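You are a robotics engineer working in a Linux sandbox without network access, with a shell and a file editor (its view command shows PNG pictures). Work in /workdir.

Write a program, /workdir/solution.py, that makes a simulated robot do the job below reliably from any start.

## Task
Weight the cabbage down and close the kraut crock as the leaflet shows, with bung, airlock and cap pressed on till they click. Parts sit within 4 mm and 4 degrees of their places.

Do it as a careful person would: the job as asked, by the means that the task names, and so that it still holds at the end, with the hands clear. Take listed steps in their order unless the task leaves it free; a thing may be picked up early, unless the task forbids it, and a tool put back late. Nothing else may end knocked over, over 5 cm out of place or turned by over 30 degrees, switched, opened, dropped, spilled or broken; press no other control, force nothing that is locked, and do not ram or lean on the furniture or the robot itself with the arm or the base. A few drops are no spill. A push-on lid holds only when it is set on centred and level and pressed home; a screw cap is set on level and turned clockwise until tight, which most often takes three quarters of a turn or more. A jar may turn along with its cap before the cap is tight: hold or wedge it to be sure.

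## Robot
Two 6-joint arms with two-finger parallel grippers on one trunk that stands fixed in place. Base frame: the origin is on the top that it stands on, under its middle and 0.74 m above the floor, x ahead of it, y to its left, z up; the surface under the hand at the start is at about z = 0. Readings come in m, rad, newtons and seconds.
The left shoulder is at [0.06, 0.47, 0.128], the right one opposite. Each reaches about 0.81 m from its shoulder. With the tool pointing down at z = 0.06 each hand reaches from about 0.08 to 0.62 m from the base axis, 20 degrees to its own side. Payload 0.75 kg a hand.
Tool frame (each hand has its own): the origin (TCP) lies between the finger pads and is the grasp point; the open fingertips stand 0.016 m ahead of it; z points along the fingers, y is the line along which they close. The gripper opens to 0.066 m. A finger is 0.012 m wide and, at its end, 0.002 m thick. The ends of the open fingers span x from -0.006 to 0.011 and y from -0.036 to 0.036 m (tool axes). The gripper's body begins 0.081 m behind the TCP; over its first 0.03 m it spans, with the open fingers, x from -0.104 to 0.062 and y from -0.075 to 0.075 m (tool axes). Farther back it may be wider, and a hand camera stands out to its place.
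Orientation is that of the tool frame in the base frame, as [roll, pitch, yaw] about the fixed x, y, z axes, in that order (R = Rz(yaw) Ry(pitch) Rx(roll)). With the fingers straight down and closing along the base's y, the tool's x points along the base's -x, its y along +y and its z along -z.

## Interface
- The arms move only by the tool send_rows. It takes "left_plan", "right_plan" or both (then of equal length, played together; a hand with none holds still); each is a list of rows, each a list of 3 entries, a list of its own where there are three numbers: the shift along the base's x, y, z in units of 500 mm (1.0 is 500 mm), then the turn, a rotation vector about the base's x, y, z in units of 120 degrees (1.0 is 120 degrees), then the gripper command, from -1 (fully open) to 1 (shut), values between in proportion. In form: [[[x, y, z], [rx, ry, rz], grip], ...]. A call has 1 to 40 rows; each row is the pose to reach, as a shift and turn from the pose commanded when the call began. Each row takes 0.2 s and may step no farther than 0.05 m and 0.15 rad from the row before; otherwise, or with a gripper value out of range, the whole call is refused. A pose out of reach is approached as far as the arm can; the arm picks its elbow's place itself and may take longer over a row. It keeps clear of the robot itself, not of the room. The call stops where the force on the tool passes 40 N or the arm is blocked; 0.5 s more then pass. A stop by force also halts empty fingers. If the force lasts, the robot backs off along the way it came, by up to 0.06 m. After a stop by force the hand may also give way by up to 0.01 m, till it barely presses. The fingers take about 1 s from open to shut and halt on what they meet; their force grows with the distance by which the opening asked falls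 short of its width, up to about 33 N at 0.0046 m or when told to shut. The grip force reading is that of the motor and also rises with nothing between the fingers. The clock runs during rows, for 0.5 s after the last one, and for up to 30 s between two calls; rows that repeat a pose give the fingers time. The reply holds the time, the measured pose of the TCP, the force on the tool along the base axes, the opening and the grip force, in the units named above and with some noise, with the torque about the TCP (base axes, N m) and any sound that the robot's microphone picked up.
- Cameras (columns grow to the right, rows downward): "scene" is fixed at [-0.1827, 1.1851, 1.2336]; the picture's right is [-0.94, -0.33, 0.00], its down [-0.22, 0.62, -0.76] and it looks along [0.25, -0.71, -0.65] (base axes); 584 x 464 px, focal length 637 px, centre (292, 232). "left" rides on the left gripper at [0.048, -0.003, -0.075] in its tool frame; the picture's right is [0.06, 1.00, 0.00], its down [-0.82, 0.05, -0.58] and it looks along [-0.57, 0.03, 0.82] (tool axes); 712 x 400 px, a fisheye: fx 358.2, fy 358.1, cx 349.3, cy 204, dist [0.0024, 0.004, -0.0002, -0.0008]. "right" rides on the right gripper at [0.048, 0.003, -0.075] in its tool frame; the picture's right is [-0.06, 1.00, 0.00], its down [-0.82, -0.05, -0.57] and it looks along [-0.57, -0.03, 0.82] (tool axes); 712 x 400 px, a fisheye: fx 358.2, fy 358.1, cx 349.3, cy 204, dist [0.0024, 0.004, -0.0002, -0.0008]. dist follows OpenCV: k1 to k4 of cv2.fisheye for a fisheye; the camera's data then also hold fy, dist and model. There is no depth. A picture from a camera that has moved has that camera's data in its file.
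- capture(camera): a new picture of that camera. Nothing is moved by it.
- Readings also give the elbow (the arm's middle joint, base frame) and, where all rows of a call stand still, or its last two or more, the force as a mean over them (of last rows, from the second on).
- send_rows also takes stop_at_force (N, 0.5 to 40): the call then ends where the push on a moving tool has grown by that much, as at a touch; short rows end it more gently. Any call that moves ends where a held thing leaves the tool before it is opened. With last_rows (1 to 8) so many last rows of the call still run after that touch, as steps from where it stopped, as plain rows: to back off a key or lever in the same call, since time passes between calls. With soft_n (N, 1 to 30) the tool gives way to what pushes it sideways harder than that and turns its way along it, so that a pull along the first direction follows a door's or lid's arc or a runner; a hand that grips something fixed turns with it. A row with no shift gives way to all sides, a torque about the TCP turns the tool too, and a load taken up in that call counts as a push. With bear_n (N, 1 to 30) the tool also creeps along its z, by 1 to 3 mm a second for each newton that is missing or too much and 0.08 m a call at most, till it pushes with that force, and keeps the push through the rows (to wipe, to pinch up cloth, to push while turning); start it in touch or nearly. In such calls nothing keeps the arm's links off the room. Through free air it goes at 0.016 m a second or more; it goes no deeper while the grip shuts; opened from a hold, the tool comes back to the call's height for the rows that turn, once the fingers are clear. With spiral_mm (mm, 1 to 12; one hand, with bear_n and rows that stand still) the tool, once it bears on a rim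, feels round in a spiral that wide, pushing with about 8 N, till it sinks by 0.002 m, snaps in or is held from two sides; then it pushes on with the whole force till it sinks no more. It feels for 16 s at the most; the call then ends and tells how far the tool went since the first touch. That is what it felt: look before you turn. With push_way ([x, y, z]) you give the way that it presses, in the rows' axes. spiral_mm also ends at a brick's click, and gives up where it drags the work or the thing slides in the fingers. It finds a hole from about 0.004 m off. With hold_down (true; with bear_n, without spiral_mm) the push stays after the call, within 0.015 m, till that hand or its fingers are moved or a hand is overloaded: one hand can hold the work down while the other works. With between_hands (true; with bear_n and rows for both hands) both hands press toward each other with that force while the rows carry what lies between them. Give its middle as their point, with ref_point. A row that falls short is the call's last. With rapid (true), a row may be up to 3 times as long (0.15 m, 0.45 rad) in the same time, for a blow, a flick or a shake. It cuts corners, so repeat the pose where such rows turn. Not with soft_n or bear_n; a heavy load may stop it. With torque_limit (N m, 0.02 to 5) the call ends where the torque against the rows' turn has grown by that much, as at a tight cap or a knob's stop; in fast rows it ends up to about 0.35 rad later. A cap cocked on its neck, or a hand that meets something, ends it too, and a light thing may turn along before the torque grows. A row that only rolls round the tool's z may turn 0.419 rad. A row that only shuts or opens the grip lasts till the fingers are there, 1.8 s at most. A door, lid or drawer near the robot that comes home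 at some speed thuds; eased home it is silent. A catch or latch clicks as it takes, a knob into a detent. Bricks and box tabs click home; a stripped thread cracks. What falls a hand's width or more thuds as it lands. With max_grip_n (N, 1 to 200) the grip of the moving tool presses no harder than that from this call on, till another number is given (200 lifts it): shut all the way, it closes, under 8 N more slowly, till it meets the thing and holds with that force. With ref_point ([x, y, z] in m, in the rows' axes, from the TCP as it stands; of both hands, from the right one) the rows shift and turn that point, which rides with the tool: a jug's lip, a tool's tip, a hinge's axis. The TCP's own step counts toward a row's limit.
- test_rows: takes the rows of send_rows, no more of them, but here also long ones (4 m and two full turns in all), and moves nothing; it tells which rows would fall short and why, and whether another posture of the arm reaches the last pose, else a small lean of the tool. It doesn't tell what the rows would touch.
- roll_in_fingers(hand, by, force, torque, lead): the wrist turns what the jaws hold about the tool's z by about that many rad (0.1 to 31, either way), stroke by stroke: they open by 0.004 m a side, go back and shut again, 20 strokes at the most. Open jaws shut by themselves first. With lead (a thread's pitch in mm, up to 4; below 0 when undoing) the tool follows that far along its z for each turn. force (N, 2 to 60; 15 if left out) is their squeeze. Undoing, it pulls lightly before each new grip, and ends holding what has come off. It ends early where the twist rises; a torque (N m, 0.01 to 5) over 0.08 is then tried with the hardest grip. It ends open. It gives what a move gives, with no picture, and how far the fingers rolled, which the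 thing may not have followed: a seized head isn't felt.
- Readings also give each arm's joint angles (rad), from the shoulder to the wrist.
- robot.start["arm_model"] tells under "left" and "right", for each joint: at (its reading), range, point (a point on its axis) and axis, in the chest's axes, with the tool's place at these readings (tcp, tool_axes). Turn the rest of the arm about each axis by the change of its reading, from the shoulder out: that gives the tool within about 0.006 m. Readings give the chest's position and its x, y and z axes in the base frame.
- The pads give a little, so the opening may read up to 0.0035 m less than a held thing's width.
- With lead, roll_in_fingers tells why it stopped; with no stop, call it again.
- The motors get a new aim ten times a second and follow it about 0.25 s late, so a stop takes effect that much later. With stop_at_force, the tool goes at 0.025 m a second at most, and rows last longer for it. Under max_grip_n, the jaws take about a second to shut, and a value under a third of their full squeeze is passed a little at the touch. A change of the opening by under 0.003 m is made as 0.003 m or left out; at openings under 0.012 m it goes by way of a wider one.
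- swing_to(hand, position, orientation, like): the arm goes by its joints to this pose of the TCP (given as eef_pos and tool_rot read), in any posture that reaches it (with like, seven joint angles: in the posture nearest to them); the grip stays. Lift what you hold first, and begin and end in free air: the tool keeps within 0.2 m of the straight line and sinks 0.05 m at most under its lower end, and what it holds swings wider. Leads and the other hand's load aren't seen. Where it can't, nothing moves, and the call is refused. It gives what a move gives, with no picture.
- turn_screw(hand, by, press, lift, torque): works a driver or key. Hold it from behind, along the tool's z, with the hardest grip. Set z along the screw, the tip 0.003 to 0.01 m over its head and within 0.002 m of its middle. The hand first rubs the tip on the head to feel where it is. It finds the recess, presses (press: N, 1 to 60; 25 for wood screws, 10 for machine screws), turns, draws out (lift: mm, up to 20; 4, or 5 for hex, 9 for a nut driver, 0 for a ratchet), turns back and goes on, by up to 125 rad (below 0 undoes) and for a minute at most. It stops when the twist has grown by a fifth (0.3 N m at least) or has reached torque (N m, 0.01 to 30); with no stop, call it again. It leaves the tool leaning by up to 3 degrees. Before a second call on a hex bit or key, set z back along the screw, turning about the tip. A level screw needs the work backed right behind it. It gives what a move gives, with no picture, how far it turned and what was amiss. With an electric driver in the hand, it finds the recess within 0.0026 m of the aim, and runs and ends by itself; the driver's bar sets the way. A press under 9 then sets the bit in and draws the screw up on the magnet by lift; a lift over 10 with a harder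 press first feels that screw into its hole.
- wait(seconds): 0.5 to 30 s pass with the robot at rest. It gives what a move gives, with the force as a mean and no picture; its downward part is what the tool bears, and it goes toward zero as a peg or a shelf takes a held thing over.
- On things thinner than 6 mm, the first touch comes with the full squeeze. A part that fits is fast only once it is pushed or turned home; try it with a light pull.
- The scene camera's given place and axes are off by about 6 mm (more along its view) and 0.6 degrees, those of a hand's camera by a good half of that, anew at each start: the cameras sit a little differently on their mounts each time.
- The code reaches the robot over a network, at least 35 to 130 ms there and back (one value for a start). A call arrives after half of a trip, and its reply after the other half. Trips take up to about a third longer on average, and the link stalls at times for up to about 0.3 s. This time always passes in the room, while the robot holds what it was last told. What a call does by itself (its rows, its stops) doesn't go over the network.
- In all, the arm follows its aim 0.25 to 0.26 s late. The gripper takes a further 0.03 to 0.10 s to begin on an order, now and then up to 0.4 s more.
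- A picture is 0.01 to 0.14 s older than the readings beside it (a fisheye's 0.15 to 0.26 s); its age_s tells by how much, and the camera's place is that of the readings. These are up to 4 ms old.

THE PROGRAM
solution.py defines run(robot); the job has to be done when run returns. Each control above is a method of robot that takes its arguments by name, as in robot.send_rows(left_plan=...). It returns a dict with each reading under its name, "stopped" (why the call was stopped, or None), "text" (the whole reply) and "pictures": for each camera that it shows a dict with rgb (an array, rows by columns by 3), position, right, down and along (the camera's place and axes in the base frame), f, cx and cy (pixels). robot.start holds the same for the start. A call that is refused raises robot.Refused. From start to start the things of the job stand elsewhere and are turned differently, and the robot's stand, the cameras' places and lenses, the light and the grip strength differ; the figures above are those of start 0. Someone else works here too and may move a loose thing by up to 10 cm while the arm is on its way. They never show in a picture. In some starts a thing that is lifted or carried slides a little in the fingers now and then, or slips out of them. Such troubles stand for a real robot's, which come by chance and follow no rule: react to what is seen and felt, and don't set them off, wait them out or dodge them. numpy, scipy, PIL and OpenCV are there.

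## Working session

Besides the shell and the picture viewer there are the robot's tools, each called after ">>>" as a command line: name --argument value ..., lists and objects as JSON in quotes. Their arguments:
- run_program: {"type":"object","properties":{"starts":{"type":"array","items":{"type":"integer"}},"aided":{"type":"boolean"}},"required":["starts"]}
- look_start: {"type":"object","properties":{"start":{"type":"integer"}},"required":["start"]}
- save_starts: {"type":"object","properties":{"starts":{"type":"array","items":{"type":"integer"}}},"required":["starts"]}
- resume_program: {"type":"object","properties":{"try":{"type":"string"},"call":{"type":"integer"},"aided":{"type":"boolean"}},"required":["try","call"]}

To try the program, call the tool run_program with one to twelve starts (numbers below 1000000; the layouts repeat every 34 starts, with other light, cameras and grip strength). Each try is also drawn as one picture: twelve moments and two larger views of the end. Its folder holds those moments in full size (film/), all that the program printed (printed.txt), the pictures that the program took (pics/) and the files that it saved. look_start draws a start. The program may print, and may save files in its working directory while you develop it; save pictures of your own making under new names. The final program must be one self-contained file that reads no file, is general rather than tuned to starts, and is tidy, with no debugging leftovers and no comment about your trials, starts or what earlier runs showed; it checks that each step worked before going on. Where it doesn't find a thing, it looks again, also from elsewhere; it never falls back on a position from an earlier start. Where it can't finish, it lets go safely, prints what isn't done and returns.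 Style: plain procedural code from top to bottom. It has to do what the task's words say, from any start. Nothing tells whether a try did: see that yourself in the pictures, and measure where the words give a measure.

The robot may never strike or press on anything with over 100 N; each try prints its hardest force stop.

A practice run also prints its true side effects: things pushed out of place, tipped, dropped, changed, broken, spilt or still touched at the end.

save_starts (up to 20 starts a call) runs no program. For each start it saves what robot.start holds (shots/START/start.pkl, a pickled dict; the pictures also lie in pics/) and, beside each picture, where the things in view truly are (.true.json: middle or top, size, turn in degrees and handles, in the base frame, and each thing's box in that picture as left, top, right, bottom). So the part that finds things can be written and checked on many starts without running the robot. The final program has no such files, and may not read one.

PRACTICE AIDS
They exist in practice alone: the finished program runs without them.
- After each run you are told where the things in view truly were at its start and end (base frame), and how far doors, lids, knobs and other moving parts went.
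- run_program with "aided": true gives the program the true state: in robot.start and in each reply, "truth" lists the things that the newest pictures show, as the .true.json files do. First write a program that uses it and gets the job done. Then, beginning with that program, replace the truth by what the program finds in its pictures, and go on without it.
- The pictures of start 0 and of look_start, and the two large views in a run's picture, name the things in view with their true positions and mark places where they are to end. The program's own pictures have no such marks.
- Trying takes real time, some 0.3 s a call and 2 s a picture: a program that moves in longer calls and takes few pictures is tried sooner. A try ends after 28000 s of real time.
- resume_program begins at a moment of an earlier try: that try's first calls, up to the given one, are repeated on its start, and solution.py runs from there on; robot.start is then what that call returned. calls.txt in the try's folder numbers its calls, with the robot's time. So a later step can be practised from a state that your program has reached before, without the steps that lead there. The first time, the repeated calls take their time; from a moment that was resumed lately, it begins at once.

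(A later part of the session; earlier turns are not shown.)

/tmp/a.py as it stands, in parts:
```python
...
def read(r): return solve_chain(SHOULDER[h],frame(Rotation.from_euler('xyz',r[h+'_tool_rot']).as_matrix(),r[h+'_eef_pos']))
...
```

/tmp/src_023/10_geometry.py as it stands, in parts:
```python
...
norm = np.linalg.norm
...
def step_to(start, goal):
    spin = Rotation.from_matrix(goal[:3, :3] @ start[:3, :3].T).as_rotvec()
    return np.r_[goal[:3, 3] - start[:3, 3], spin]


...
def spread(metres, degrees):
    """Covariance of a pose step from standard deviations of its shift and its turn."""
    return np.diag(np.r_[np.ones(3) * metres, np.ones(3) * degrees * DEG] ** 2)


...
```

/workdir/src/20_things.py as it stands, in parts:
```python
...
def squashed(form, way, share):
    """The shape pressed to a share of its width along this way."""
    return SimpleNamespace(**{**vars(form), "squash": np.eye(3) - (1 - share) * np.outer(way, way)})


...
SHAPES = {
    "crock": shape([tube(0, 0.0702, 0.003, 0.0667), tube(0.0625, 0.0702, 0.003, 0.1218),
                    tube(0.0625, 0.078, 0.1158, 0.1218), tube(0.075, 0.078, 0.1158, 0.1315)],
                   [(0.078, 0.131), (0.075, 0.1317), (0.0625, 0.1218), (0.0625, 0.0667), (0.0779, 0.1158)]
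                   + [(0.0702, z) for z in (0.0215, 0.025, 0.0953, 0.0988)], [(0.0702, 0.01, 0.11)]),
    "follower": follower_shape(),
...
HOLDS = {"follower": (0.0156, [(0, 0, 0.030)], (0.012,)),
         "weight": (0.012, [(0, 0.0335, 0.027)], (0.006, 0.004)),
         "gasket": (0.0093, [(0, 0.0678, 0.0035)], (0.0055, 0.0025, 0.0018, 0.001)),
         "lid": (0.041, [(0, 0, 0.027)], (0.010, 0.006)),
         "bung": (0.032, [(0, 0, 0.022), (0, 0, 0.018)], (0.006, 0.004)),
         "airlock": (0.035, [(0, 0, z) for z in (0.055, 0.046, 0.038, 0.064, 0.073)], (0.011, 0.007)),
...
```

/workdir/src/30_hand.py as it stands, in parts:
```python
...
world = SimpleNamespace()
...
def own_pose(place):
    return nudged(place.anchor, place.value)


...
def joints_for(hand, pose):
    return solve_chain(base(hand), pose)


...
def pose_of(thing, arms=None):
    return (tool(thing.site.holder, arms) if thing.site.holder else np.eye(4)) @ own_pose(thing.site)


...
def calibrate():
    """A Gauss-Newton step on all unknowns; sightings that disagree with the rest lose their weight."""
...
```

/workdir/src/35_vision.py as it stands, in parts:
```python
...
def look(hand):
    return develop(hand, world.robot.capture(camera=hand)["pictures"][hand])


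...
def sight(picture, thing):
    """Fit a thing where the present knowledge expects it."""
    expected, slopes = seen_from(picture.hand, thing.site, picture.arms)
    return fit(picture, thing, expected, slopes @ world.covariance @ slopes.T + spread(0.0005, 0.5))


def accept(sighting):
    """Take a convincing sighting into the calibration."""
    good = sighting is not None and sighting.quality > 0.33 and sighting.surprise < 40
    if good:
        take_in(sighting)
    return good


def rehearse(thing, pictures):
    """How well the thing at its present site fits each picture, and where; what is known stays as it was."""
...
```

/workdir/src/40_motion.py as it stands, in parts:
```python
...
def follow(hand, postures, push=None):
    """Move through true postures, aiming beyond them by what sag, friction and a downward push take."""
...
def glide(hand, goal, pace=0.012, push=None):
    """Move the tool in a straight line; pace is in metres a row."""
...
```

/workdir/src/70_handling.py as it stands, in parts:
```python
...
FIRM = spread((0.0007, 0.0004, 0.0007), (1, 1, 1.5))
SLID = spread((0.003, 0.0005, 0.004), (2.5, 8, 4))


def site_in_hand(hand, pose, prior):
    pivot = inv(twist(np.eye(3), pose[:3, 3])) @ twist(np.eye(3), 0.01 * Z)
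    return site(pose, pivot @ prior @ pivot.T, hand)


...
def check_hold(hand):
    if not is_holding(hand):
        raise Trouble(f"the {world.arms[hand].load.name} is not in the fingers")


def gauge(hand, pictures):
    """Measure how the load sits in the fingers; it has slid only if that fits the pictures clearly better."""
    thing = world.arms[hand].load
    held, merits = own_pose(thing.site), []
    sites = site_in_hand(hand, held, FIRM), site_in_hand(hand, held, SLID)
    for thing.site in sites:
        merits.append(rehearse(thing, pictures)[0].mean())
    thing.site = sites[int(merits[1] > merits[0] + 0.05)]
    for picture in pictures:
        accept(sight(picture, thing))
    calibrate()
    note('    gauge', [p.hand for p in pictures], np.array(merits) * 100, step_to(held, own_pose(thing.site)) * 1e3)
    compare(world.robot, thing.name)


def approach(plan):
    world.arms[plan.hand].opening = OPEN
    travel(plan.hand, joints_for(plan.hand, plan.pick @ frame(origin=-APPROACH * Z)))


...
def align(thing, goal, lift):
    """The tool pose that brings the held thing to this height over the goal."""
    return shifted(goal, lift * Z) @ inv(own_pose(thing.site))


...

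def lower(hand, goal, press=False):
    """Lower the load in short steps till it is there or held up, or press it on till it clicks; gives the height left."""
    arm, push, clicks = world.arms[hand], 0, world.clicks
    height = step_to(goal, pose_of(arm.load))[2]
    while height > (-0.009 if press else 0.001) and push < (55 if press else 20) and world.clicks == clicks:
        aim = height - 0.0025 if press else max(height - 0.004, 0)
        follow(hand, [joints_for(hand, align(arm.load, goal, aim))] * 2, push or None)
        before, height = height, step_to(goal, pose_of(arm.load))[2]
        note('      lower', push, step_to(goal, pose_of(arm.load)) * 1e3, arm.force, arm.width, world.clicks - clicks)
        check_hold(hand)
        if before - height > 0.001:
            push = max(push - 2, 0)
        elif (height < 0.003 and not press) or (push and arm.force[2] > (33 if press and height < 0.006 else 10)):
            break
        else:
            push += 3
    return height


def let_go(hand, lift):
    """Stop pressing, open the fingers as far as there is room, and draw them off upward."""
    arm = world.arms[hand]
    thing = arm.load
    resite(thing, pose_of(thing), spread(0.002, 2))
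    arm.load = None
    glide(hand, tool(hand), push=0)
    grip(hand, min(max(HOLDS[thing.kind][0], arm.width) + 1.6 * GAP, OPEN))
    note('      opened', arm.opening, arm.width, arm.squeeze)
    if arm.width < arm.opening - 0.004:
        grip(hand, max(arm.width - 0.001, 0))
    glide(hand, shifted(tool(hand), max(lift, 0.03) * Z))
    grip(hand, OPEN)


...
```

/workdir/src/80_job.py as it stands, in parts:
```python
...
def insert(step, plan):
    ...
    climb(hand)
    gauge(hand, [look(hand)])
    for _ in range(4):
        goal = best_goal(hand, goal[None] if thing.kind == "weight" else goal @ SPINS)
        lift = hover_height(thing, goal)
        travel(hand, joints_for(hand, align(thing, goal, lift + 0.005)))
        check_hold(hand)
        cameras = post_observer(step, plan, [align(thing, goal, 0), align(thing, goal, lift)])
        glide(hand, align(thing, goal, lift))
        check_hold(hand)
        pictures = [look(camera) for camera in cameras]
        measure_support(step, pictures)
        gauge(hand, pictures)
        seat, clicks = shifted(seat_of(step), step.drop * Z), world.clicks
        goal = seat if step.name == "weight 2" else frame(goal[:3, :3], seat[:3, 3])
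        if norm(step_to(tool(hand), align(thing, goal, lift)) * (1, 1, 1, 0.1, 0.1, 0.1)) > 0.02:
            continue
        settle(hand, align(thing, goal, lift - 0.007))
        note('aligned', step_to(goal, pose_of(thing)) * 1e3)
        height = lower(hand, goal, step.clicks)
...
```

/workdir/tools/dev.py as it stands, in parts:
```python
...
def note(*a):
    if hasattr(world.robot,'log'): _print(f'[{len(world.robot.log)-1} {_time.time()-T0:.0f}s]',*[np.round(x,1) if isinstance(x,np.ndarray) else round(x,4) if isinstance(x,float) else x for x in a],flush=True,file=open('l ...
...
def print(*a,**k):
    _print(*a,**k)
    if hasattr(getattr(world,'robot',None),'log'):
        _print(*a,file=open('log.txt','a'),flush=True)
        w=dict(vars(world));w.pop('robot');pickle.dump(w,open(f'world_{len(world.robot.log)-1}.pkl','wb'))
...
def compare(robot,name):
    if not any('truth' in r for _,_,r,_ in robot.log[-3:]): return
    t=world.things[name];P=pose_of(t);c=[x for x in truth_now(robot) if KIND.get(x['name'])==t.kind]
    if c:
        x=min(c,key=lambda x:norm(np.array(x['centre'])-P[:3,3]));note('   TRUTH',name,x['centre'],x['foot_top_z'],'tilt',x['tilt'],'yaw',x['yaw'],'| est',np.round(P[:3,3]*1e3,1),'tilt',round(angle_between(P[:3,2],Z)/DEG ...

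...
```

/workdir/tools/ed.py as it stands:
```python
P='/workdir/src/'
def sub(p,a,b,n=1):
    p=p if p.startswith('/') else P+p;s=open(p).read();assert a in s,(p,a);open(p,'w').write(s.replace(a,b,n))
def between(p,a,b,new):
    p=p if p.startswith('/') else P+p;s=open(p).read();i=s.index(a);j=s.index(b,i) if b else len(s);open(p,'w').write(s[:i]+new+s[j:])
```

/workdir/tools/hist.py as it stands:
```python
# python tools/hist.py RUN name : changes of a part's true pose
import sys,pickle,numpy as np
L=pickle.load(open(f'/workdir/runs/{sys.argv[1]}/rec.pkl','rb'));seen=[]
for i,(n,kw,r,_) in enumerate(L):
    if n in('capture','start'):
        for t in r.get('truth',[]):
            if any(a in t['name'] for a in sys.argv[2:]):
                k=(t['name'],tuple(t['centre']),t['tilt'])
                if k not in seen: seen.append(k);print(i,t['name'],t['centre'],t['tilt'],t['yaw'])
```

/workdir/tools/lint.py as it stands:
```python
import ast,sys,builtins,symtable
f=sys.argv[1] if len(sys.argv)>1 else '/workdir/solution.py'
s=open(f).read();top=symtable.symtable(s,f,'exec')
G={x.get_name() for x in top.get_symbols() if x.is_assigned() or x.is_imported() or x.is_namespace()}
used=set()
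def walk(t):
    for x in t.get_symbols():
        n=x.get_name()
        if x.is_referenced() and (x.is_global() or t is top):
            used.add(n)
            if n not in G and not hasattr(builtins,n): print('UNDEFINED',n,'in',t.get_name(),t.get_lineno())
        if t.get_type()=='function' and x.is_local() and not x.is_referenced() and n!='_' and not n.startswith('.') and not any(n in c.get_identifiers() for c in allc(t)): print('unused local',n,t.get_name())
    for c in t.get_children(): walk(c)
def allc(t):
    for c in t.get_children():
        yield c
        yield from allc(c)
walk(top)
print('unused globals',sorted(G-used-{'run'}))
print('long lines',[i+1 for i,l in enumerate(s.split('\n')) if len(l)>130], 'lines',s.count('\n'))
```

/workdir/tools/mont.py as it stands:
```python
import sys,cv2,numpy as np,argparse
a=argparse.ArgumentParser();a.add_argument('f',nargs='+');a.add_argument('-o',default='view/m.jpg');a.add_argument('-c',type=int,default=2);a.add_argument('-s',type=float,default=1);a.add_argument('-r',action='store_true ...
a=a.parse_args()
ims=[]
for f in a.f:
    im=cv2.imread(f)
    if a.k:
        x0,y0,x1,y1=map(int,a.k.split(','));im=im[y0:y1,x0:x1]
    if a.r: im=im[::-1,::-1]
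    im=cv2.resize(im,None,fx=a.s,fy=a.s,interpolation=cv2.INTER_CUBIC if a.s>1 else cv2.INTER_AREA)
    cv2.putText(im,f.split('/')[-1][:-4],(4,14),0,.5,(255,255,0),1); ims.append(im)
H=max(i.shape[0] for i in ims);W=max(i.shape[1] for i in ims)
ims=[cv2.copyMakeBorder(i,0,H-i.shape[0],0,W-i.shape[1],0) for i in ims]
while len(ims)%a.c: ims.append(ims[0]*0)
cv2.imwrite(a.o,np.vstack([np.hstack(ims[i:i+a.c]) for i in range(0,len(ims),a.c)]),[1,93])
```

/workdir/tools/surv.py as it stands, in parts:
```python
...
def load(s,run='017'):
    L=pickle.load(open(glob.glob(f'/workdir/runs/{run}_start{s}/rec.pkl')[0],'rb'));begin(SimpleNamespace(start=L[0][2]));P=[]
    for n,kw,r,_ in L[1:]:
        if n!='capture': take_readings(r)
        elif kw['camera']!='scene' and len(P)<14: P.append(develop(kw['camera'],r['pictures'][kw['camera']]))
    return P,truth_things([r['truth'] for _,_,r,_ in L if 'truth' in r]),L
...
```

```bash
cd /workdir && export OMP_NUM_THREADS=1 OPENBLAS_NUM_THREADS=1 && python - <<'EOF'
exec(open('tools/ed.py').read())
between('70_handling.py','def gauge(hand, pictures):','def approach(plan):','''def gauge(hand, pictures):
    """Measure how the load sits in the fingers and tell whether it was seen; it has slid only if that fits clearly better."""
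    arm = world.arms[hand]
    thing, held, merits = arm.load, own_pose(arm.load.site), []
    if thing.kind == "bung":
        thing.shape = squashed(SHAPES["bung"], held[1, :3], min((arm.width + PAD_GIVE) / HOLDS["bung"][0], 1))
    sites = site_in_hand(hand, held, FIRM), site_in_hand(hand, held, SLID)
    for thing.site in sites:
        merits.append(rehearse(thing, pictures)[0].mean())
    thing.site = sites[int(merits[1] > merits[0] + 0.05)]
    seen = [accept(sight(picture, thing)) for picture in pictures]
    calibrate()
    note('    gauge', [p.hand for p in pictures], np.array(merits) * 100, step_to(held, own_pose(thing.site)) * 1e3)
    compare(world.robot, thing.name)
    return any(seen)


''')
sub('70_handling.py','''SLID = spread((0.003, 0.0005, 0.004), (2.5, 8, 4))
''','''SLID = spread((0.003, 0.0005, 0.004), (2.5, 8, 4))
PAD_GIVE = 0.002
''')
between('70_handling.py','def lower(hand, goal, press=False):','def let_go','''def lower(hand, goal, press=False):
    """Lower the load in short steps till it is there or held up, or press it on till it clicks; gives the height left."""
    arm, push, clicks = world.arms[hand], 0, world.clicks
    height = step_to(goal, pose_of(arm.load))[2]
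    while height > (-0.009 if press else -0.002) and push < (55 if press else 20) and world.clicks == clicks:
        aim = height - 0.0025 if press else max(height - 0.004, 0)
        follow(hand, [joints_for(hand, align(arm.load, goal, aim))] * 2, push or None)
        before, (*aside, height) = height, step_to(goal, pose_of(arm.load))[:3]
        note('      lower', push, step_to(goal, pose_of(arm.load)) * 1e3, arm.force, arm.width, world.clicks - clicks)
        check_hold(hand)
        if push and norm(aside) > 0.003:
            break
        if before - height > 0.001:
            push = max(push - 2, 0)
        elif (height < 0.003 and not press) or (push and arm.force[2] > (33 if press and height < 0.006 else 10)):
            break
        else:
            push += 3
    return height


''')
sub('70_handling.py','''    arm.load = None
''','''    arm.load, thing.shape = None, SHAPES[thing.kind]
''')
sub('80_job.py','''        glide(hand, align(thing, goal, lift))
        gauge(hand, [look(camera) for camera in cameras])
''','''        glide(hand, align(thing, goal, lift))
        if not gauge(hand, [look(camera) for camera in cameras]):
            break
''')
EOF
python tools/build.py exp/full.py && python tools/lint.py | grep UNDEF
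```

```text
(no output)
```

>>> run_program --starts '[326,327,328,329,330,331,332,333,334,335,355,359]' --aided true

```text
start 326: the program ran to its end; ended at 943 s after 443 calls; force stops 0; side effects: none; picture: runs/028_start326/film.png
truly, at the start (base frame, m): kraut crock middle [0.28, -0.1, 0.066], turned -90.0 degrees; wooden follower middle [0.178, 0.052, 0.022], turned -90.0 degrees; half weight middle [0.209, 0.247, 0.017], turned 153.0 degrees; half weight middle [0.474, 0.24, 0.017], turned -142.0 degrees; rubber gasket middle [0.403, 0.065, 0.018], turned -91.0 degrees; crock lid middle [0.183, -0.305, 0.019], turned 2.0 degrees; red float middle [0.292, -0.343, 0.017], turned -88.0 degrees; rubber bung middle [0.42, -0.18, 0.014], turned 53.0 degrees; airlock middle [0.466, -0.349, 0.018], turned -137.0 degrees; airlock cap middle [0.3, -0.271, 0.007], turned 107.0 degrees; kraut tamper middle [0.48, -0.62, 0.127], turned -90.0 degrees; ring rest middle [0.403, 0.065, 0.008], turned -91.0 degrees; pickling salt box middle [0.3, -0.65, 0.055], turned -98.0 degrees; drying block middle [0.405, -0.265, 0.015], turned -90.0 degrees; leaflet middle [0.615, -0.225, 0.133], turned -89.0 degrees; cabbage middle [0.3, 0.465, 0.068], turned -70.0 degrees
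truly, at the end (base frame, m): kraut crock middle [0.28, -0.1, 0.066], turned -90.0 degrees; rubber gasket middle [0.279, -0.1, 0.124], turned -121.0 degrees; crock lid middle [0.28, -0.099, 0.138], turned 2.0 degrees; red float middle [0.279, -0.1, 0.207], turned -179.0 degrees; rubber bung middle [0.28, -0.099, 0.156], turned 68.0 degrees; airlock middle [0.28, -0.099, 0.189], turned -75.0 degrees; airlock cap middle [0.28, -0.099, 0.227], turned 90.0 degrees; cabbage middle [0.3, 0.465, 0.068], turned -70.0 degrees; pickling salt box middle [0.3, -0.65, 0.055], turned -98.0 degrees; cabbage middle [0.5, 0.445, 0.068], turned 50.0 degrees; kraut tamper middle [0.48, -0.62, 0.127], turned -90.0 degrees; drying block middle [0.405, -0.265, 0.015], turned -90.0 degrees
Placing the lid: the lid is not where it was.

start 327: the program ran to its end; ended at 1036 s after 445 calls; force stops 0; side effects: none; picture: runs/028_start327/film.png
truly, at the start (base frame, m): kraut crock middle [0.227, -0.059, 0.066], turned 168.0 degrees; wooden follower middle [0.217, 0.187, 0.022], turned 145.0 degrees; half weight middle [0.304, 0.353, 0.017], turned -158.0 degrees; half weight middle [0.511, 0.33, 0.017], turned -83.0 degrees; rubber gasket middle [0.428, 0.114, 0.018], turned -94.0 degrees; crock lid middle [0.207, -0.277, 0.019], turned -139.0 degrees; red float middle [0.341, -0.206, 0.017], turned -87.0 degrees; rubber bung middle [0.372, -0.251, 0.014], turned -97.0 degrees; airlock middle [0.395, -0.032, 0.018], turned -155.0 degrees; airlock cap middle [0.368, -0.34, 0.007], turned -171.0 degrees; pickling salt box middle [0.3, -0.55, 0.055], turned -98.0 degrees; kraut tamper middle [0.48, -0.52, 0.127], turned -90.0 degrees; ring rest middle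 [0.428, 0.114, 0.008], turned -94.0 degrees; drying block middle [0.405, -0.165, 0.015], turned -90.0 degrees; leaflet middle [0.647, -0.011, 0.133], turned -87.0 degrees
truly, at the end (base frame, m): kraut crock middle [0.227, -0.059, 0.066], turned 168.0 degrees; rubber gasket middle [0.228, -0.058, 0.124], turned -154.0 degrees; crock lid middle [0.227, -0.058, 0.138], turned 127.0 degrees; red float middle [0.226, -0.06, 0.207], turned -75.0 degrees; rubber bung middle [0.227, -0.058, 0.156], turned 120.0 degrees; airlock middle [0.227, -0.058, 0.189], turned -62.0 degrees; airlock cap middle [0.227, -0.058, 0.227], turned 9.0 degrees; cabbage middle [0.3, 0.565, 0.068], turned -70.0 degrees; pickling salt box middle [0.3, -0.55, 0.055], turned -98.0 degrees; kraut tamper middle [0.48, -0.52, 0.127], turned -90.0 degrees; cabbage middle [0.5, 0.545, 0.068], turned 50.0 degrees
Placing the weight 1: the weight 1 is not where it was.

start 328: the program ran to its end; ended at 897 s after 413 calls; force stops 0; side effects: none; picture: runs/028_start328/film.png
truly, at the start (base frame, m): kraut crock middle [0.27, -0.056, 0.066], turned -85.0 degrees; wooden follower middle [0.145, 0.171, 0.022], turned 157.0 degrees; half weight middle [0.209, 0.364, 0.017], turned 179.0 degrees; half weight middle [0.374, 0.319, 0.017], turned 176.0 degrees; rubber gasket middle [0.387, 0.159, 0.018], turned -99.0 degrees; crock lid middle [0.139, -0.286, 0.019], turned -103.0 degrees; red float middle [0.115, -0.133, 0.017], turned 165.0 degrees; rubber bung middle [0.413, -0.08, 0.014], turned -75.0 degrees; airlock middle [0.468, -0.406, 0.018], turned -171.0 degrees; airlock cap middle [0.357, -0.346, 0.007], turned -130.0 degrees; kraut tamper middle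 [0.48, -0.57, 0.127], turned -90.0 degrees; pickling salt box middle [0.3, -0.6, 0.055], turned -98.0 degrees; ring rest middle [0.387, 0.159, 0.008], turned -99.0 degrees; drying block middle [0.405, -0.215, 0.015], turned -90.0 degrees; leaflet middle [0.64, -0.027, 0.133], turned -85.0 degrees; cabbage middle [0.3, 0.515, 0.068], turned -70.0 degrees
truly, at the end (base frame, m): kraut crock middle [0.27, -0.056, 0.066], turned -85.0 degrees; rubber gasket middle [0.27, -0.056, 0.124], turned -158.0 degrees; crock lid middle [0.271, -0.056, 0.138], turned 90.0 degrees; red float middle [0.27, -0.056, 0.207], turned -152.0 degrees; rubber bung middle [0.271, -0.056, 0.156], turned 160.0 degrees; airlock middle [0.271, -0.056, 0.189], turned -76.0 degrees; airlock cap middle [0.271, -0.056, 0.227], turned 148.0 degrees; cabbage middle [0.3, 0.515, 0.068], turned -70.0 degrees; pickling salt box middle [0.3, -0.6, 0.055], turned -98.0 degrees; cabbage middle [0.5, 0.495, 0.068], turned 50.0 degrees; kraut tamper middle [0.48, -0.57, 0.127], turned -90.0 degrees

start 329: the program ran to its end; ended at 880 s after 412 calls; force stops 0; side effects: none; picture: runs/028_start329/film.png
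truly, at the start (base frame, m): kraut crock middle [0.272, -0.004, 0.066], turned -90.0 degrees; wooden follower middle [0.222, 0.159, 0.022], turned -81.0 degrees; half weight middle [0.176, 0.298, 0.017], turned -29.0 degrees; half weight middle [0.508, 0.333, 0.017], turned 179.0 degrees; rubber gasket middle [0.428, 0.2, 0.018], turned -103.0 degrees; crock lid middle [0.258, -0.188, 0.019], turned 77.0 degrees; red float middle [0.416, -0.037, 0.017], turned 0.0 degrees; rubber bung middle [0.378, -0.394, 0.014], turned -69.0 degrees; airlock middle [0.22, -0.349, 0.018], turned 121.0 degrees; airlock cap middle [0.465, -0.318, 0.007], turned -38.0 degrees; ring rest middle [0.428, 0.2, 0.008], turned -103.0 degrees; pickling salt box middle [0.3, -0.55, 0.055], turned -98.0 degrees; kraut tamper middle [0.48, -0.52, 0.127], turned -90.0 degrees; leaflet middle [0.65, 0.007, 0.133], turned -93.0 degrees; drying block middle [0.405, -0.165, 0.015], turned -90.0 degrees
truly, at the end (base frame, m): kraut crock middle [0.272, -0.004, 0.066], turned -90.0 degrees; rubber gasket middle [0.271, -0.004, 0.124], turned -148.0 degrees; crock lid middle [0.271, -0.005, 0.138], turned 63.0 degrees; red float middle [0.272, -0.005, 0.207], turned -19.0 degrees; rubber bung middle [0.271, -0.005, 0.156], turned 174.0 degrees; airlock middle [0.271, -0.005, 0.189], turned -45.0 degrees; airlock cap middle [0.271, -0.005, 0.227], turned 84.0 degrees; cabbage middle [0.3, 0.565, 0.068], turned -70.0 degrees; pickling salt box middle [0.3, -0.55, 0.055], turned -98.0 degrees; kraut tamper middle [0.48, -0.52, 0.127], turned -90.0 degrees; cabbage middle [0.5, 0.545, 0.068], turned 50.0 degrees

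start 330: the program ran to its end; ended at 867 s after 415 calls; force stops 0; side effects: none; picture: runs/028_start330/film.png
truly, at the start (base frame, m): kraut crock middle [0.198, -0.035, 0.066], turned -94.0 degrees; wooden follower middle [0.15, 0.154, 0.022], turned 161.0 degrees; half weight middle [0.252, 0.364, 0.017], turned -27.0 degrees; half weight middle [0.425, 0.376, 0.017], turned 175.0 degrees; rubber gasket middle [0.409, 0.11, 0.018], turned -69.0 degrees; crock lid middle [0.191, -0.284, 0.019], turned 127.0 degrees; red float middle [0.486, -0.286, 0.017], turned -157.0 degrees; rubber bung middle [0.373, -0.252, 0.014], turned -98.0 degrees; airlock middle [0.48, -0.228, 0.018], turned -94.0 degrees; airlock cap middle [0.359, -0.358, 0.007], turned 34.0 degrees; drying block middle [0.405, -0.165, 0.015], turned -90.0 degrees; ring rest middle [0.409, 0.11, 0.008], turned -69.0 degrees; leaflet middle [0.627, -0.011, 0.133], turned -91.0 degrees
truly, at the end (base frame, m): kraut crock middle [0.198, -0.035, 0.066], turned -94.0 degrees; rubber gasket middle [0.198, -0.034, 0.124], turned -155.0 degrees; crock lid middle [0.198, -0.034, 0.138], turned 49.0 degrees; red float middle [0.197, -0.036, 0.207], turned -159.0 degrees; rubber bung middle [0.198, -0.034, 0.156], turned 152.0 degrees; airlock middle [0.198, -0.034, 0.189], turned -60.0 degrees; airlock cap middle [0.198, -0.034, 0.227], turned 134.0 degrees; cabbage middle [0.3, 0.565, 0.068], turned -70.0 degrees; pickling salt box middle [0.3, -0.55, 0.055], turned -98.0 degrees; kraut tamper middle [0.48, -0.52, 0.127], turned -90.0 degrees; cabbage middle [0.5, 0.545, 0.068], turned 50.0 degrees

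start 331: the program ran to its end; ended at 862 s after 405 calls; force stops 0; side effects: none; picture: runs/028_start331/film.png
truly, at the start (base frame, m): kraut crock middle [0.243, 0.002, 0.066], turned -81.0 degrees; wooden follower middle [0.102, 0.206, 0.022], turned -45.0 degrees; half weight middle [0.263, 0.411, 0.017], turned 7.0 degrees; half weight middle [0.546, 0.302, 0.017], turned 8.0 degrees; rubber gasket middle [0.431, 0.115, 0.018], turned -99.0 degrees; crock lid middle [0.121, -0.265, 0.019], turned 100.0 degrees; red float middle [0.493, -0.141, 0.017], turned -19.0 degrees; rubber bung middle [0.357, -0.284, 0.014], turned -171.0 degrees; airlock middle [0.424, -0.377, 0.018], turned -174.0 degrees; airlock cap middle [0.452, -0.309, 0.007], turned -81.0 degrees; ring rest middle [0.431, 0.115, 0.008], turned -99.0 degrees; pickling salt box middle [0.3, -0.55, 0.055], turned -98.0 degrees; kraut tamper middle [0.48, -0.52, 0.127], turned -90.0 degrees; leaflet middle [0.637, 0.007, 0.133], turned -93.0 degrees; drying block middle [0.405, -0.165, 0.015], turned -90.0 degrees; cabbage middle [0.3, 0.565, 0.068], turned -70.0 degrees
truly, at the end (base frame, m): kraut crock middle [0.243, 0.002, 0.066], turned -81.0 degrees; rubber gasket middle [0.242, 0.001, 0.124], turned -144.0 degrees; crock lid middle [0.243, 0.002, 0.138], turned 13.0 degrees; red float middle [0.241, 0.001, 0.207], turned 85.0 degrees; rubber bung middle [0.243, 0.002, 0.156], turned 78.0 degrees; airlock middle [0.243, 0.002, 0.189], turned -60.0 degrees; airlock cap middle [0.243, 0.002, 0.227], turned -123.0 degrees; cabbage middle [0.3, 0.565, 0.068], turned -70.0 degrees; pickling salt box middle [0.3, -0.55, 0.055], turned -98.0 degrees; kraut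 tamper middle [0.48, -0.52, 0.127], turned -90.0 degrees; cabbage middle [0.5, 0.545, 0.068], turned 50.0 degrees

start 332: the program ran to its end; ended at 716 s after 279 calls; force stops 0; side effects: kraut gasket is still touched; picture: runs/028_start332/film.png
truly, at the start (base frame, m): kraut crock middle [0.249, -0.095, 0.066], turned -84.0 degrees; wooden follower middle [0.211, 0.092, 0.022], turned -95.0 degrees; half weight middle [0.231, 0.25, 0.017], turned 101.0 degrees; half weight middle [0.561, 0.162, 0.017], turned -81.0 degrees; rubber gasket middle [0.42, 0.055, 0.018], turned -90.0 degrees; crock lid middle [0.132, -0.297, 0.019], turned -168.0 degrees; red float middle [0.266, -0.345, 0.017], turned 112.0 degrees; rubber bung middle [0.327, -0.42, 0.014], turned 59.0 degrees; airlock middle [0.462, -0.334, 0.018], turned 89.0 degrees; airlock cap middle [0.432, -0.506, 0.007], turned 152.0 degrees; kraut tamper middle [0.48, -0.62, 0.127], turned -90.0 degrees; pickling salt box middle [0.3, -0.65, 0.055], turned -98.0 degrees; ring rest middle [0.42, 0.055, 0.008], turned -90.0 degrees; drying block middle [0.405, -0.265, 0.015], turned -90.0 degrees; leaflet middle [0.637, -0.134, 0.133], turned -95.0 degrees
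truly, at the end (base frame, m): kraut crock middle [0.185, -0.125, 0.066], turned -84.0 degrees; wooden follower middle [0.185, -0.125, 0.092], turned 15.0 degrees; half weight middle [0.156, -0.118, 0.094], turned 76.0 degrees; half weight middle [0.214, -0.132, 0.094], turned -103.0 degrees; rubber gasket middle [0.176, -0.105, 0.281], turned 116.0 degrees; crock lid middle [0.132, -0.297, 0.019], turned -168.0 degrees; red float middle [0.266, -0.345, 0.017], turned 112.0 degrees; rubber bung middle [0.327, -0.42, 0.014], turned 59.0 degrees; airlock middle [0.462, -0.334, 0.018], turned 89.0 degrees; airlock cap middle [0.432, -0.506, 0.007], turned 152.0 degrees; cabbage middle [0.3, 0.465, 0.068], turned -70.0 degrees; ring rest middle [0.42, 0.055, 0.008], turned -90.0 degrees; drying block middle [0.405, -0.265, 0.015], turned -90.0 degrees; cabbage middle [0.5, 0.445, 0.068], turned 50.0 degrees
Placing the follower: the crock is not where it was.
Placing the gasket: it found no way there; nothing moved.
Placing the gasket: the gasket can't be set down as it is held.
Placing the gasket: the gasket can't be set down as it is held.
Placing the gasket: the gasket can't be set down as it is held.
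Placing the gasket: the gasket can't be set down as it is held.
Placing the gasket: the gasket can't be set down as it is held.
Placing the gasket: the gasket can't be set down as it is held.
Placing the gasket: the gasket can't be set down as it is held.
Placing the gasket: the gasket can't be set down as it is held.
Placing the gasket: the gasket can't be set down as it is held.
Stopped: the gasket can't be placed. Not done: gasket, lid, bung, airlock, float, cap.
The arms are not at rest: the gasket can't be set down as it is held.

start 333: the program ran to its end; ended at 1181 s after 508 calls; force stops 0; side effects: none; picture: runs/028_start333/film.png
truly, at the start (base frame, m): kraut crock middle [0.28, -0.05, 0.066], turned -90.0 degrees; wooden follower middle [0.234, 0.137, 0.022], turned -99.0 degrees; half weight middle [0.415, 0.275, 0.017], turned -77.0 degrees; half weight middle [0.219, 0.282, 0.017], turned 142.0 degrees; rubber gasket middle [0.42, 0.105, 0.018], turned -90.0 degrees; crock lid middle [0.211, -0.243, 0.019], turned -12.0 degrees; red float middle [0.363, -0.334, 0.017], turned -119.0 degrees; rubber bung middle [0.316, -0.433, 0.014], turned -24.0 degrees; airlock middle [0.447, -0.306, 0.018], turned 40.0 degrees; airlock cap middle [0.218, -0.391, 0.007], turned -39.0 degrees; kraut tamper middle [0.48, -0.57, 0.127], turned -90.0 degrees; pickling salt box middle [0.3, -0.6, 0.055], turned -98.0 degrees; ring rest middle [0.42, 0.105, 0.008], turned -90.0 degrees; drying block middle [0.404, -0.221, 0.015], turned -88.0 degrees; leaflet middle [0.623, -0.064, 0.133], turned -93.0 degrees
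truly, at the end (base frame, m): kraut crock middle [0.226, -0.052, 0.066], turned -90.0 degrees; rubber gasket middle [0.226, -0.052, 0.124], turned -122.0 degrees; crock lid middle [0.227, -0.052, 0.138], turned -13.0 degrees; red float middle [0.226, -0.053, 0.207], turned -166.0 degrees; rubber bung middle [0.227, -0.052, 0.156], turned -142.0 degrees; airlock middle [0.227, -0.052, 0.189], turned -50.0 degrees; airlock cap middle [0.227, -0.052, 0.227], turned -113.0 degrees; cabbage middle [0.3, 0.515, 0.068], turned -70.0 degrees; pickling salt box middle [0.3, -0.6, 0.055], turned -98.0 degrees; kraut tamper middle [0.48, -0.57, 0.127], turned -90.0 degrees; cabbage middle [0.5, 0.495, 0.068], turned 50.0 degrees
Placing the follower: the crock is not where it was.
Placing the follower: the left arm was stopped: stopped in row 5 (left hand): the held thing left the tool; the commanded pose is now the measured one.

start 334: the program ran to its end; ended at 1143 s after 486 calls; force stops 0; side effects: none; picture: runs/028_start334/film.png
truly, at the start (base frame, m): kraut crock middle [0.28, 0.1, 0.066], turned -90.0 degrees; wooden follower middle [0.117, 0.166, 0.022], turned -102.0 degrees; half weight middle [0.336, 0.425, 0.017], turned 26.0 degrees; half weight middle [0.497, 0.459, 0.017], turned -92.0 degrees; rubber gasket middle [0.415, 0.273, 0.018], turned -80.0 degrees; crock lid middle [0.165, -0.154, 0.019], turned -102.0 degrees; red float middle [0.342, -0.176, 0.017], turned 76.0 degrees; rubber bung middle [0.34, -0.253, 0.014], turned 137.0 degrees; airlock middle [0.377, -0.088, 0.018], turned -21.0 degrees; airlock cap middle [0.267, -0.028, 0.007], turned -173.0 degrees; drying block middle [0.434, -0.026, 0.015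], turned -112.0 degrees; ring rest middle [0.415, 0.273, 0.008], turned -80.0 degrees; leaflet middle [0.638, 0.093, 0.133], turned -95.0 degrees
truly, at the end (base frame, m): kraut crock middle [0.28, 0.1, 0.066], turned -90.0 degrees; crock lid middle [0.279, 0.101, 0.138], turned -61.0 degrees; rubber bung middle [0.279, 0.101, 0.156], turned -119.0 degrees; airlock middle [0.279, 0.101, 0.189], turned -75.0 degrees; airlock cap middle [0.279, 0.101, 0.227], turned 52.0 degrees; pickling salt box middle [0.3, -0.45, 0.055], turned -98.0 degrees; kraut tamper middle [0.48, -0.42, 0.127], turned -90.0 degrees; cabbage middle [0.3, 0.665, 0.068], turned -70.0 degrees; cabbage middle [0.5, 0.645, 0.068], turned 50.0 degrees; ring rest middle [0.415, 0.273, 0.008], turned -80.0 degrees
Placing the weight 1: the left arm was stopped: stopped in row 5 (left hand): the held thing left the tool; the commanded pose is now the measured one.
Placing the lid: the lid is not where it was.

start 335: the program ran to its end; ended at 1051 s after 477 calls; force stops 0; side effects: none; picture: runs/028_start335/film.png
truly, at the start (base frame, m): kraut crock middle [0.27, -0.051, 0.066], turned 180.0 degrees; wooden follower middle [0.224, 0.224, 0.022], turned -108.0 degrees; half weight middle [0.38, 0.356, 0.017], turned 31.0 degrees; half weight middle [0.202, 0.39, 0.017], turned 41.0 degrees; rubber gasket middle [0.41, 0.142, 0.018], turned -78.0 degrees; crock lid middle [0.165, -0.256, 0.019], turned -105.0 degrees; red float middle [0.38, -0.419, 0.017], turned -177.0 degrees; rubber bung middle [0.371, -0.324, 0.014], turned -114.0 degrees; airlock middle [0.298, -0.411, 0.018], turned 47.0 degrees; airlock cap middle [0.447, -0.033, 0.007], turned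 -157.0 degrees; drying block middle [0.357, -0.238, 0.015], turned -73.0 degrees; ring rest middle [0.41, 0.142, 0.008], turned -78.0 degrees; leaflet middle [0.629, -0.072, 0.133], turned -92.0 degrees; kraut tamper middle [0.48, -0.52, 0.127], turned -90.0 degrees; pickling salt box middle [0.3, -0.55, 0.055], turned -98.0 degrees
truly, at the end (base frame, m): kraut crock middle [0.27, -0.051, 0.066], turned 180.0 degrees; rubber gasket middle [0.271, -0.051, 0.124], turned -119.0 degrees; crock lid middle [0.27, -0.051, 0.138], turned -29.0 degrees; red float middle [0.27, -0.051, 0.207], turned 31.0 degrees; rubber bung middle [0.27, -0.051, 0.156], turned 102.0 degrees; airlock middle [0.27, -0.051, 0.189], turned -74.0 degrees; airlock cap middle [0.27, -0.051, 0.227], turned -79.0 degrees; cabbage middle [0.3, 0.565, 0.068], turned -70.0 degrees; pickling salt box middle [0.3, -0.55, 0.055], turned -98.0 degrees; kraut tamper middle [0.48, -0.52, 0.127], turned -90.0 degrees; cabbage middle [0.5, 0.545, 0.068], turned 50.0 degrees; drying block middle [0.357, -0.238, 0.015], turned -73.0 degrees
Placing the cap: the cap is not where it was.

start 355: the program ran to its end; ended at 916 s after 440 calls; force stops 0; side effects: none; picture: runs/028_start355/film.png
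truly, at the start (base frame, m): kraut crock middle [0.28, 0.0, 0.066], turned -90.0 degrees; wooden follower middle [0.211, 0.16, 0.022], turned -92.0 degrees; half weight middle [0.201, 0.316, 0.017], turned 166.0 degrees; half weight middle [0.545, 0.308, 0.017], turned 29.0 degrees; rubber gasket middle [0.42, 0.155, 0.018], turned -90.0 degrees; crock lid middle [0.173, -0.297, 0.019], turned -101.0 degrees; red float middle [0.312, -0.386, 0.017], turned 126.0 degrees; rubber bung middle [0.241, -0.122, 0.014], turned -49.0 degrees; airlock middle [0.428, -0.07, 0.018], turned -31.0 degrees; airlock cap middle [0.347, -0.275, 0.007], turned 0.0 degrees; drying block middle [0.428, -0.164, 0.015], turned -73.0 degrees; leaflet middle [0.626, -0.135, 0.133], turned -87.0 degrees; ring rest middle [0.42, 0.155, 0.008], turned -90.0 degrees; kraut tamper middle [0.48, -0.52, 0.127], turned -90.0 degrees; pickling salt box middle [0.3, -0.55, 0.055], turned -98.0 degrees
truly, at the end (base frame, m): kraut crock middle [0.28, 0.0, 0.066], turned -90.0 degrees; rubber gasket middle [0.28, 0.0, 0.124], turned -134.0 degrees; crock lid middle [0.28, 0.001, 0.138], turned 24.0 degrees; red float middle [0.278, 0.0, 0.207], turned -109.0 degrees; rubber bung middle [0.28, 0.001, 0.156], turned -63.0 degrees; airlock middle [0.28, 0.001, 0.189], turned -149.0 degrees; airlock cap middle [0.28, 0.001, 0.227], turned -60.0 degrees; cabbage middle [0.3, 0.565, 0.068], turned -70.0 degrees; pickling salt box middle [0.3, -0.55, 0.055], turned -98.0 degrees; kraut tamper middle [0.48, -0.52, 0.127], turned -90.0 degrees; cabbage middle [0.5, 0.545, 0.068], turned 50.0 degrees
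Placing the lid: the lid is not where it was.

start 359: the program ran to its end; ended at 897 s after 421 calls; force stops 0; side effects: none; picture: runs/028_start359/film.png
truly, at the start (base frame, m): kraut crock middle [0.28, 0.0, 0.066], turned -90.0 degrees; wooden follower middle [0.23, 0.215, 0.022], turned -101.0 degrees; half weight middle [0.221, 0.383, 0.017], turned 167.0 degrees; half weight middle [0.554, 0.313, 0.017], turned 57.0 degrees; rubber gasket middle [0.451, 0.11, 0.018], turned -92.0 degrees; crock lid middle [0.135, -0.264, 0.019], turned -175.0 degrees; red float middle [0.211, -0.111, 0.017], turned -8.0 degrees; rubber bung middle [0.403, -0.349, 0.014], turned -91.0 degrees; airlock middle [0.458, -0.111, 0.018], turned 94.0 degrees; airlock cap middle [0.58, -0.295, 0.007], turned -57.0 degrees; pickling salt box middle [0.3, -0.55, 0.055], turned -98.0 degrees; ring rest middle [0.451, 0.11, 0.008], turned -92.0 degrees; kraut tamper middle [0.48, -0.52, 0.127], turned -90.0 degrees; cabbage middle [0.3, 0.565, 0.068], turned -70.0 degrees; leaflet middle [0.654, -0.007, 0.133], turned -86.0 degrees; drying block middle [0.405, -0.165, 0.015], turned -90.0 degrees
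truly, at the end (base frame, m): kraut crock middle [0.28, 0.0, 0.066], turned -90.0 degrees; rubber gasket middle [0.28, 0.0, 0.124], turned -137.0 degrees; crock lid middle [0.279, 0.0, 0.138], turned -6.0 degrees; red float middle [0.279, 0.0, 0.207], turned 88.0 degrees; rubber bung middle [0.279, 0.0, 0.156], turned 142.0 degrees; airlock middle [0.279, 0.0, 0.189], turned -45.0 degrees; airlock cap middle [0.279, 0.0, 0.227], turned 3.0 degrees; cabbage middle [0.3, 0.565, 0.068], turned -70.0 degrees; pickling salt box middle [0.3, -0.55, 0.055], turned -98.0 degrees; kraut tamper middle [0.48, -0.52, 0.127], turned -90.0 degrees; cabbage middle [0.5, 0.545, 0.068], turned 50.0 degrees
Placing the follower: the follower is not where it was.
```

```bash
cd /workdir && cp old/clean_026.py solution.py
export OMP_NUM_THREADS=1 OPENBLAS_NUM_THREADS=1; python tools/truthchk.py 028; echo; awk '/== gasket/{f=1} f' runs/028_start332/log.txt | cut -c1-200 | head -20; python - <<'EOF'
import pickle,numpy as np
L=pickle.load(open('/workdir/runs/028_start332/rec.pkl','rb'))
for i,(n,kw,r,a) in enumerate(L):
    if 259<i<272:
        print(i,n,[k for k in kw if 'plan' in k] or kw,len(kw.get('left_plan',kw.get('right_plan',[]))),r.get('stopped'),r.get('left_eef_pos'),r.get('left_joint angles'),r.get('left_width'))
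        if n!='capture' and ('reach' in r['text'] or r['stopped']): print(r['text'][:900])
EOF
sed -n 262,272p runs/028_start332/calls.txt
```

```text
start326 fol 1.0/0 w1 1.7/0 w2 1.4/0 (yaw 0) gas 1.0/0 lid 1.0/0 bun 1.0/0 air 1.0/0 flo 1.0/0 cap 1.0/0 
start327 fol 1.0/0 w1 0.9/0 w2 1.0/0 (yaw 1) gas 1.4/0 lid 1.0/0 bun 1.0/0 air 1.0/0 flo 1.4/0 cap 1.0/0 
start328 fol 1.0/0 w1 1.2/0 w2 1.3/0 (yaw 0) gas 0.0/0 lid 1.0/0 bun 1.0/0 air 1.0/0 flo 0.0/0 cap 1.0/0 
start329 fol 2.2/0 w1 1.3/0 w2 2.2/0 (yaw 0) gas 1.0/0 lid 1.4/0 bun 1.4/0 air 1.4/0 flo 1.0/0 cap 1.4/0 
start330 fol 1.0/0 w1 1.6/0 w2 1.4/0 (yaw -1) gas 1.0/0 lid 1.0/0 bun 1.0/0 air 1.0/0 flo 1.4/0 cap 1.0/0 
start331 fol 1.0/0 w1 1.6/0 w2 1.3/0 (yaw 0) gas 1.4/0 lid 0.0/0 bun 0.0/0 air 0.0/0 flo 2.2/0 cap 0.0/0 
start332 fol 0.0/0 w1 0.3/0 w2 0.3/0 (yaw 1) gas ---- lid ---- bun ---- air ---- flo ---- cap ---- 
start333 fol 1.0/0 w1 2.9/0 w2 1.8/0 (yaw 2) gas 0.0/0 lid 1.0/0 bun 1.0/0 air 1.0/0 flo 1.0/0 cap 1.0/0 
start334 fol 2.2/0 w1 1.0/0 w2 2.2/0 (yaw 0) gas 1.0/0 lid 1.4/0 bun 1.4/0 air 1.4/0 flo 0.0/0 cap 1.4/0 
start335 fol 1.4/0 w1 1.1/0 w2 2.8/0 (yaw -1) gas 1.0/0 lid 0.0/0 bun 0.0/0 air 0.0/0 flo 0.0/0 cap 0.0/0 
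start355 fol 0.0/0 w1 0.8/0 w2 0.3/0 (yaw 1) gas 0.0/0 lid 1.0/0 bun 1.0/0 air 1.0/0 flo 2.0/0 cap 1.0/0 
start359 fol 0.0/0 w1 2.0/0 w2 0.8/0 (yaw 0) gas 0.0/0 lid 1.0/0 bun 1.0/0 air 1.0/0 flo 1.0/0 cap 1.0/0 

[222 717s] == gasket 3.5602 None
[222 717s]    right lean 7.4781 7.5 [1.  0.9 0.9 0.1 1.3 2.3] [ 1.1 -0.2  2.   0.1  1.3  1.6]
[226 734s]     support [np.True_]
[232 741s] gripped gasket 0.008 33.0 [ 0.1 -0.2 -1.9 -5.3  2.8 -6.7]
[235 749s]     gauge ['right'] [73.6 75.4] [  1.    0.1  -0.5  -4.9  -0.1 -12.9]
[235 749s]    TRUTH gasket [0.401, 0.021, 0.156] [0.153, 0.158] tilt 0 yaw -90.0 | est [403.7  18.5 153.9] tilt 0.3
Placing the gasket: it found no way there; nothing moved.
[242 793s]     gauge ['right'] [74.7 74.3] [-0.2  0.  -0.1 -0.3 -1.1  3.1]
[242 793s]    TRUTH gasket [0.177, -0.105, 0.177] [0.167, 0.188] tilt 5 yaw 117.0 | est [ 179.  -104.8  175.5] tilt 4.9
Placing the gasket: the gasket can't be set down as it is held.
[246 801s]     gauge ['right'] [74.9 74.9] [ 0.1  0.  -0.   0.7 -1.1 -0.7]
[246 801s]    TRUTH gasket [0.176, -0.105, 0.189] [0.178, 0.2] tilt 5 yaw 117.0 | est [ 178.4 -105.1  187.2] tilt 4.9
Placing the gasket: the gasket can't be set down as it is held.
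[250 808s]     gauge ['right'] [75.1 75.3] [ 0.   0.  -0.   0.5  0.1 -0.1]
[250 808s]    TRUTH gasket [0.176, -0.105, 0.203] [0.192, 0.213] tilt 5 yaw 117.0 | est [ 178.2 -105.4  200.9] tilt 5.0
Placing the gasket: the gasket can't be set down as it is held.
[254 816s]     gauge ['right'] [75.2 75.2] [-0.   0.  -0.  -0.2  0.1  0.4]
[254 816s]    TRUTH gasket [0.176, -0.106, 0.214] [0.204, 0.224] tilt 5 yaw 117.0 | est [ 177.9 -105.6  212.1] tilt 4.7
Placing the gasket: the gasket can't be set down as it is held.
[258 824s]     gauge ['right'] [74.1 74. ] [ 0.   0.  -0.   0.5 -0.1 -0.2]
260 send_rows ['left_plan'] 4 None [0.24, 0.462, 0.3657] [0.003, -0.585, 0.0, 1.627, 0.038, 1.913, -0.044] 0.0661
261 send_rows ['left_plan'] 4 None [0.24, 0.462, 0.3659] [0.003, -0.585, 0.0, 1.627, 0.038, 1.915, -0.044] 0.0661
262 capture {'camera': 'right'} 0 None None None None
263 send_rows ['right_plan'] 3 None [0.2401, 0.462, 0.3662] [0.003, -0.583, 0.0, 1.625, 0.038, 1.915, -0.044] 0.0661
264 send_rows ['left_plan'] 4 None [0.2406, 0.4635, 0.3671] [-0.005, -0.581, 0.0, 1.621, 0.04, 1.916, -0.049] 0.0661
265 send_rows ['left_plan'] 4 None [0.2406, 0.4635, 0.3673] [-0.005, -0.581, 0.0, 1.621, 0.04, 1.916, -0.049] 0.0661
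266 capture {'camera': 'right'} 0 None None None None
267 send_rows ['right_plan'] 3 None [0.2406, 0.4635, 0.3675] [-0.005, -0.581, 0.0, 1.62, 0.04, 1.916, -0.049] 0.0661
268 send_rows ['left_plan'] 4 None [0.2381, 0.4624, 0.3666] [0.0, -0.586, 0.0, 1.625, 0.042, 1.92, -0.049] 0.0661
269 send_rows ['left_plan'] 4 None [0.2381, 0.4624, 0.3668] [0.0, -0.586, 0.0, 1.625, 0.042, 1.922, -0.049] 0.0661
270 capture {'camera': 'right'} 0 None None None None
271 send_rows ['right_plan'] 3 None [0.2382, 0.4624, 0.367] [0.0, -0.586, 0.0, 1.623, 0.042, 1.922, -0.049] 0.0661
262 698.7 s capture
263 700.3 s send_rows
264 701.6 s send_rows
265 703.0 s send_rows
266 703.0 s capture
267 704.6 s send_rows
268 706.0 s send_rows
269 707.3 s send_rows
270 707.4 s capture
271 709.0 s send_rows
272 710.3 s send_rows
```

```bash
cd /workdir && python tools/hist.py 028_start334 float | tail -3; python tools/mont.py runs/028_start334/film/11_* runs/028_start332/film/11_* -c 2 -s 0.9
```

```text
419 red float [0.34, -0.178, 0.171] 0 76.0
422 red float [0.28, 0.101, 0.262] 2 -178.0
437 red float [0.28, 0.1, 0.207] 0 178.0
```

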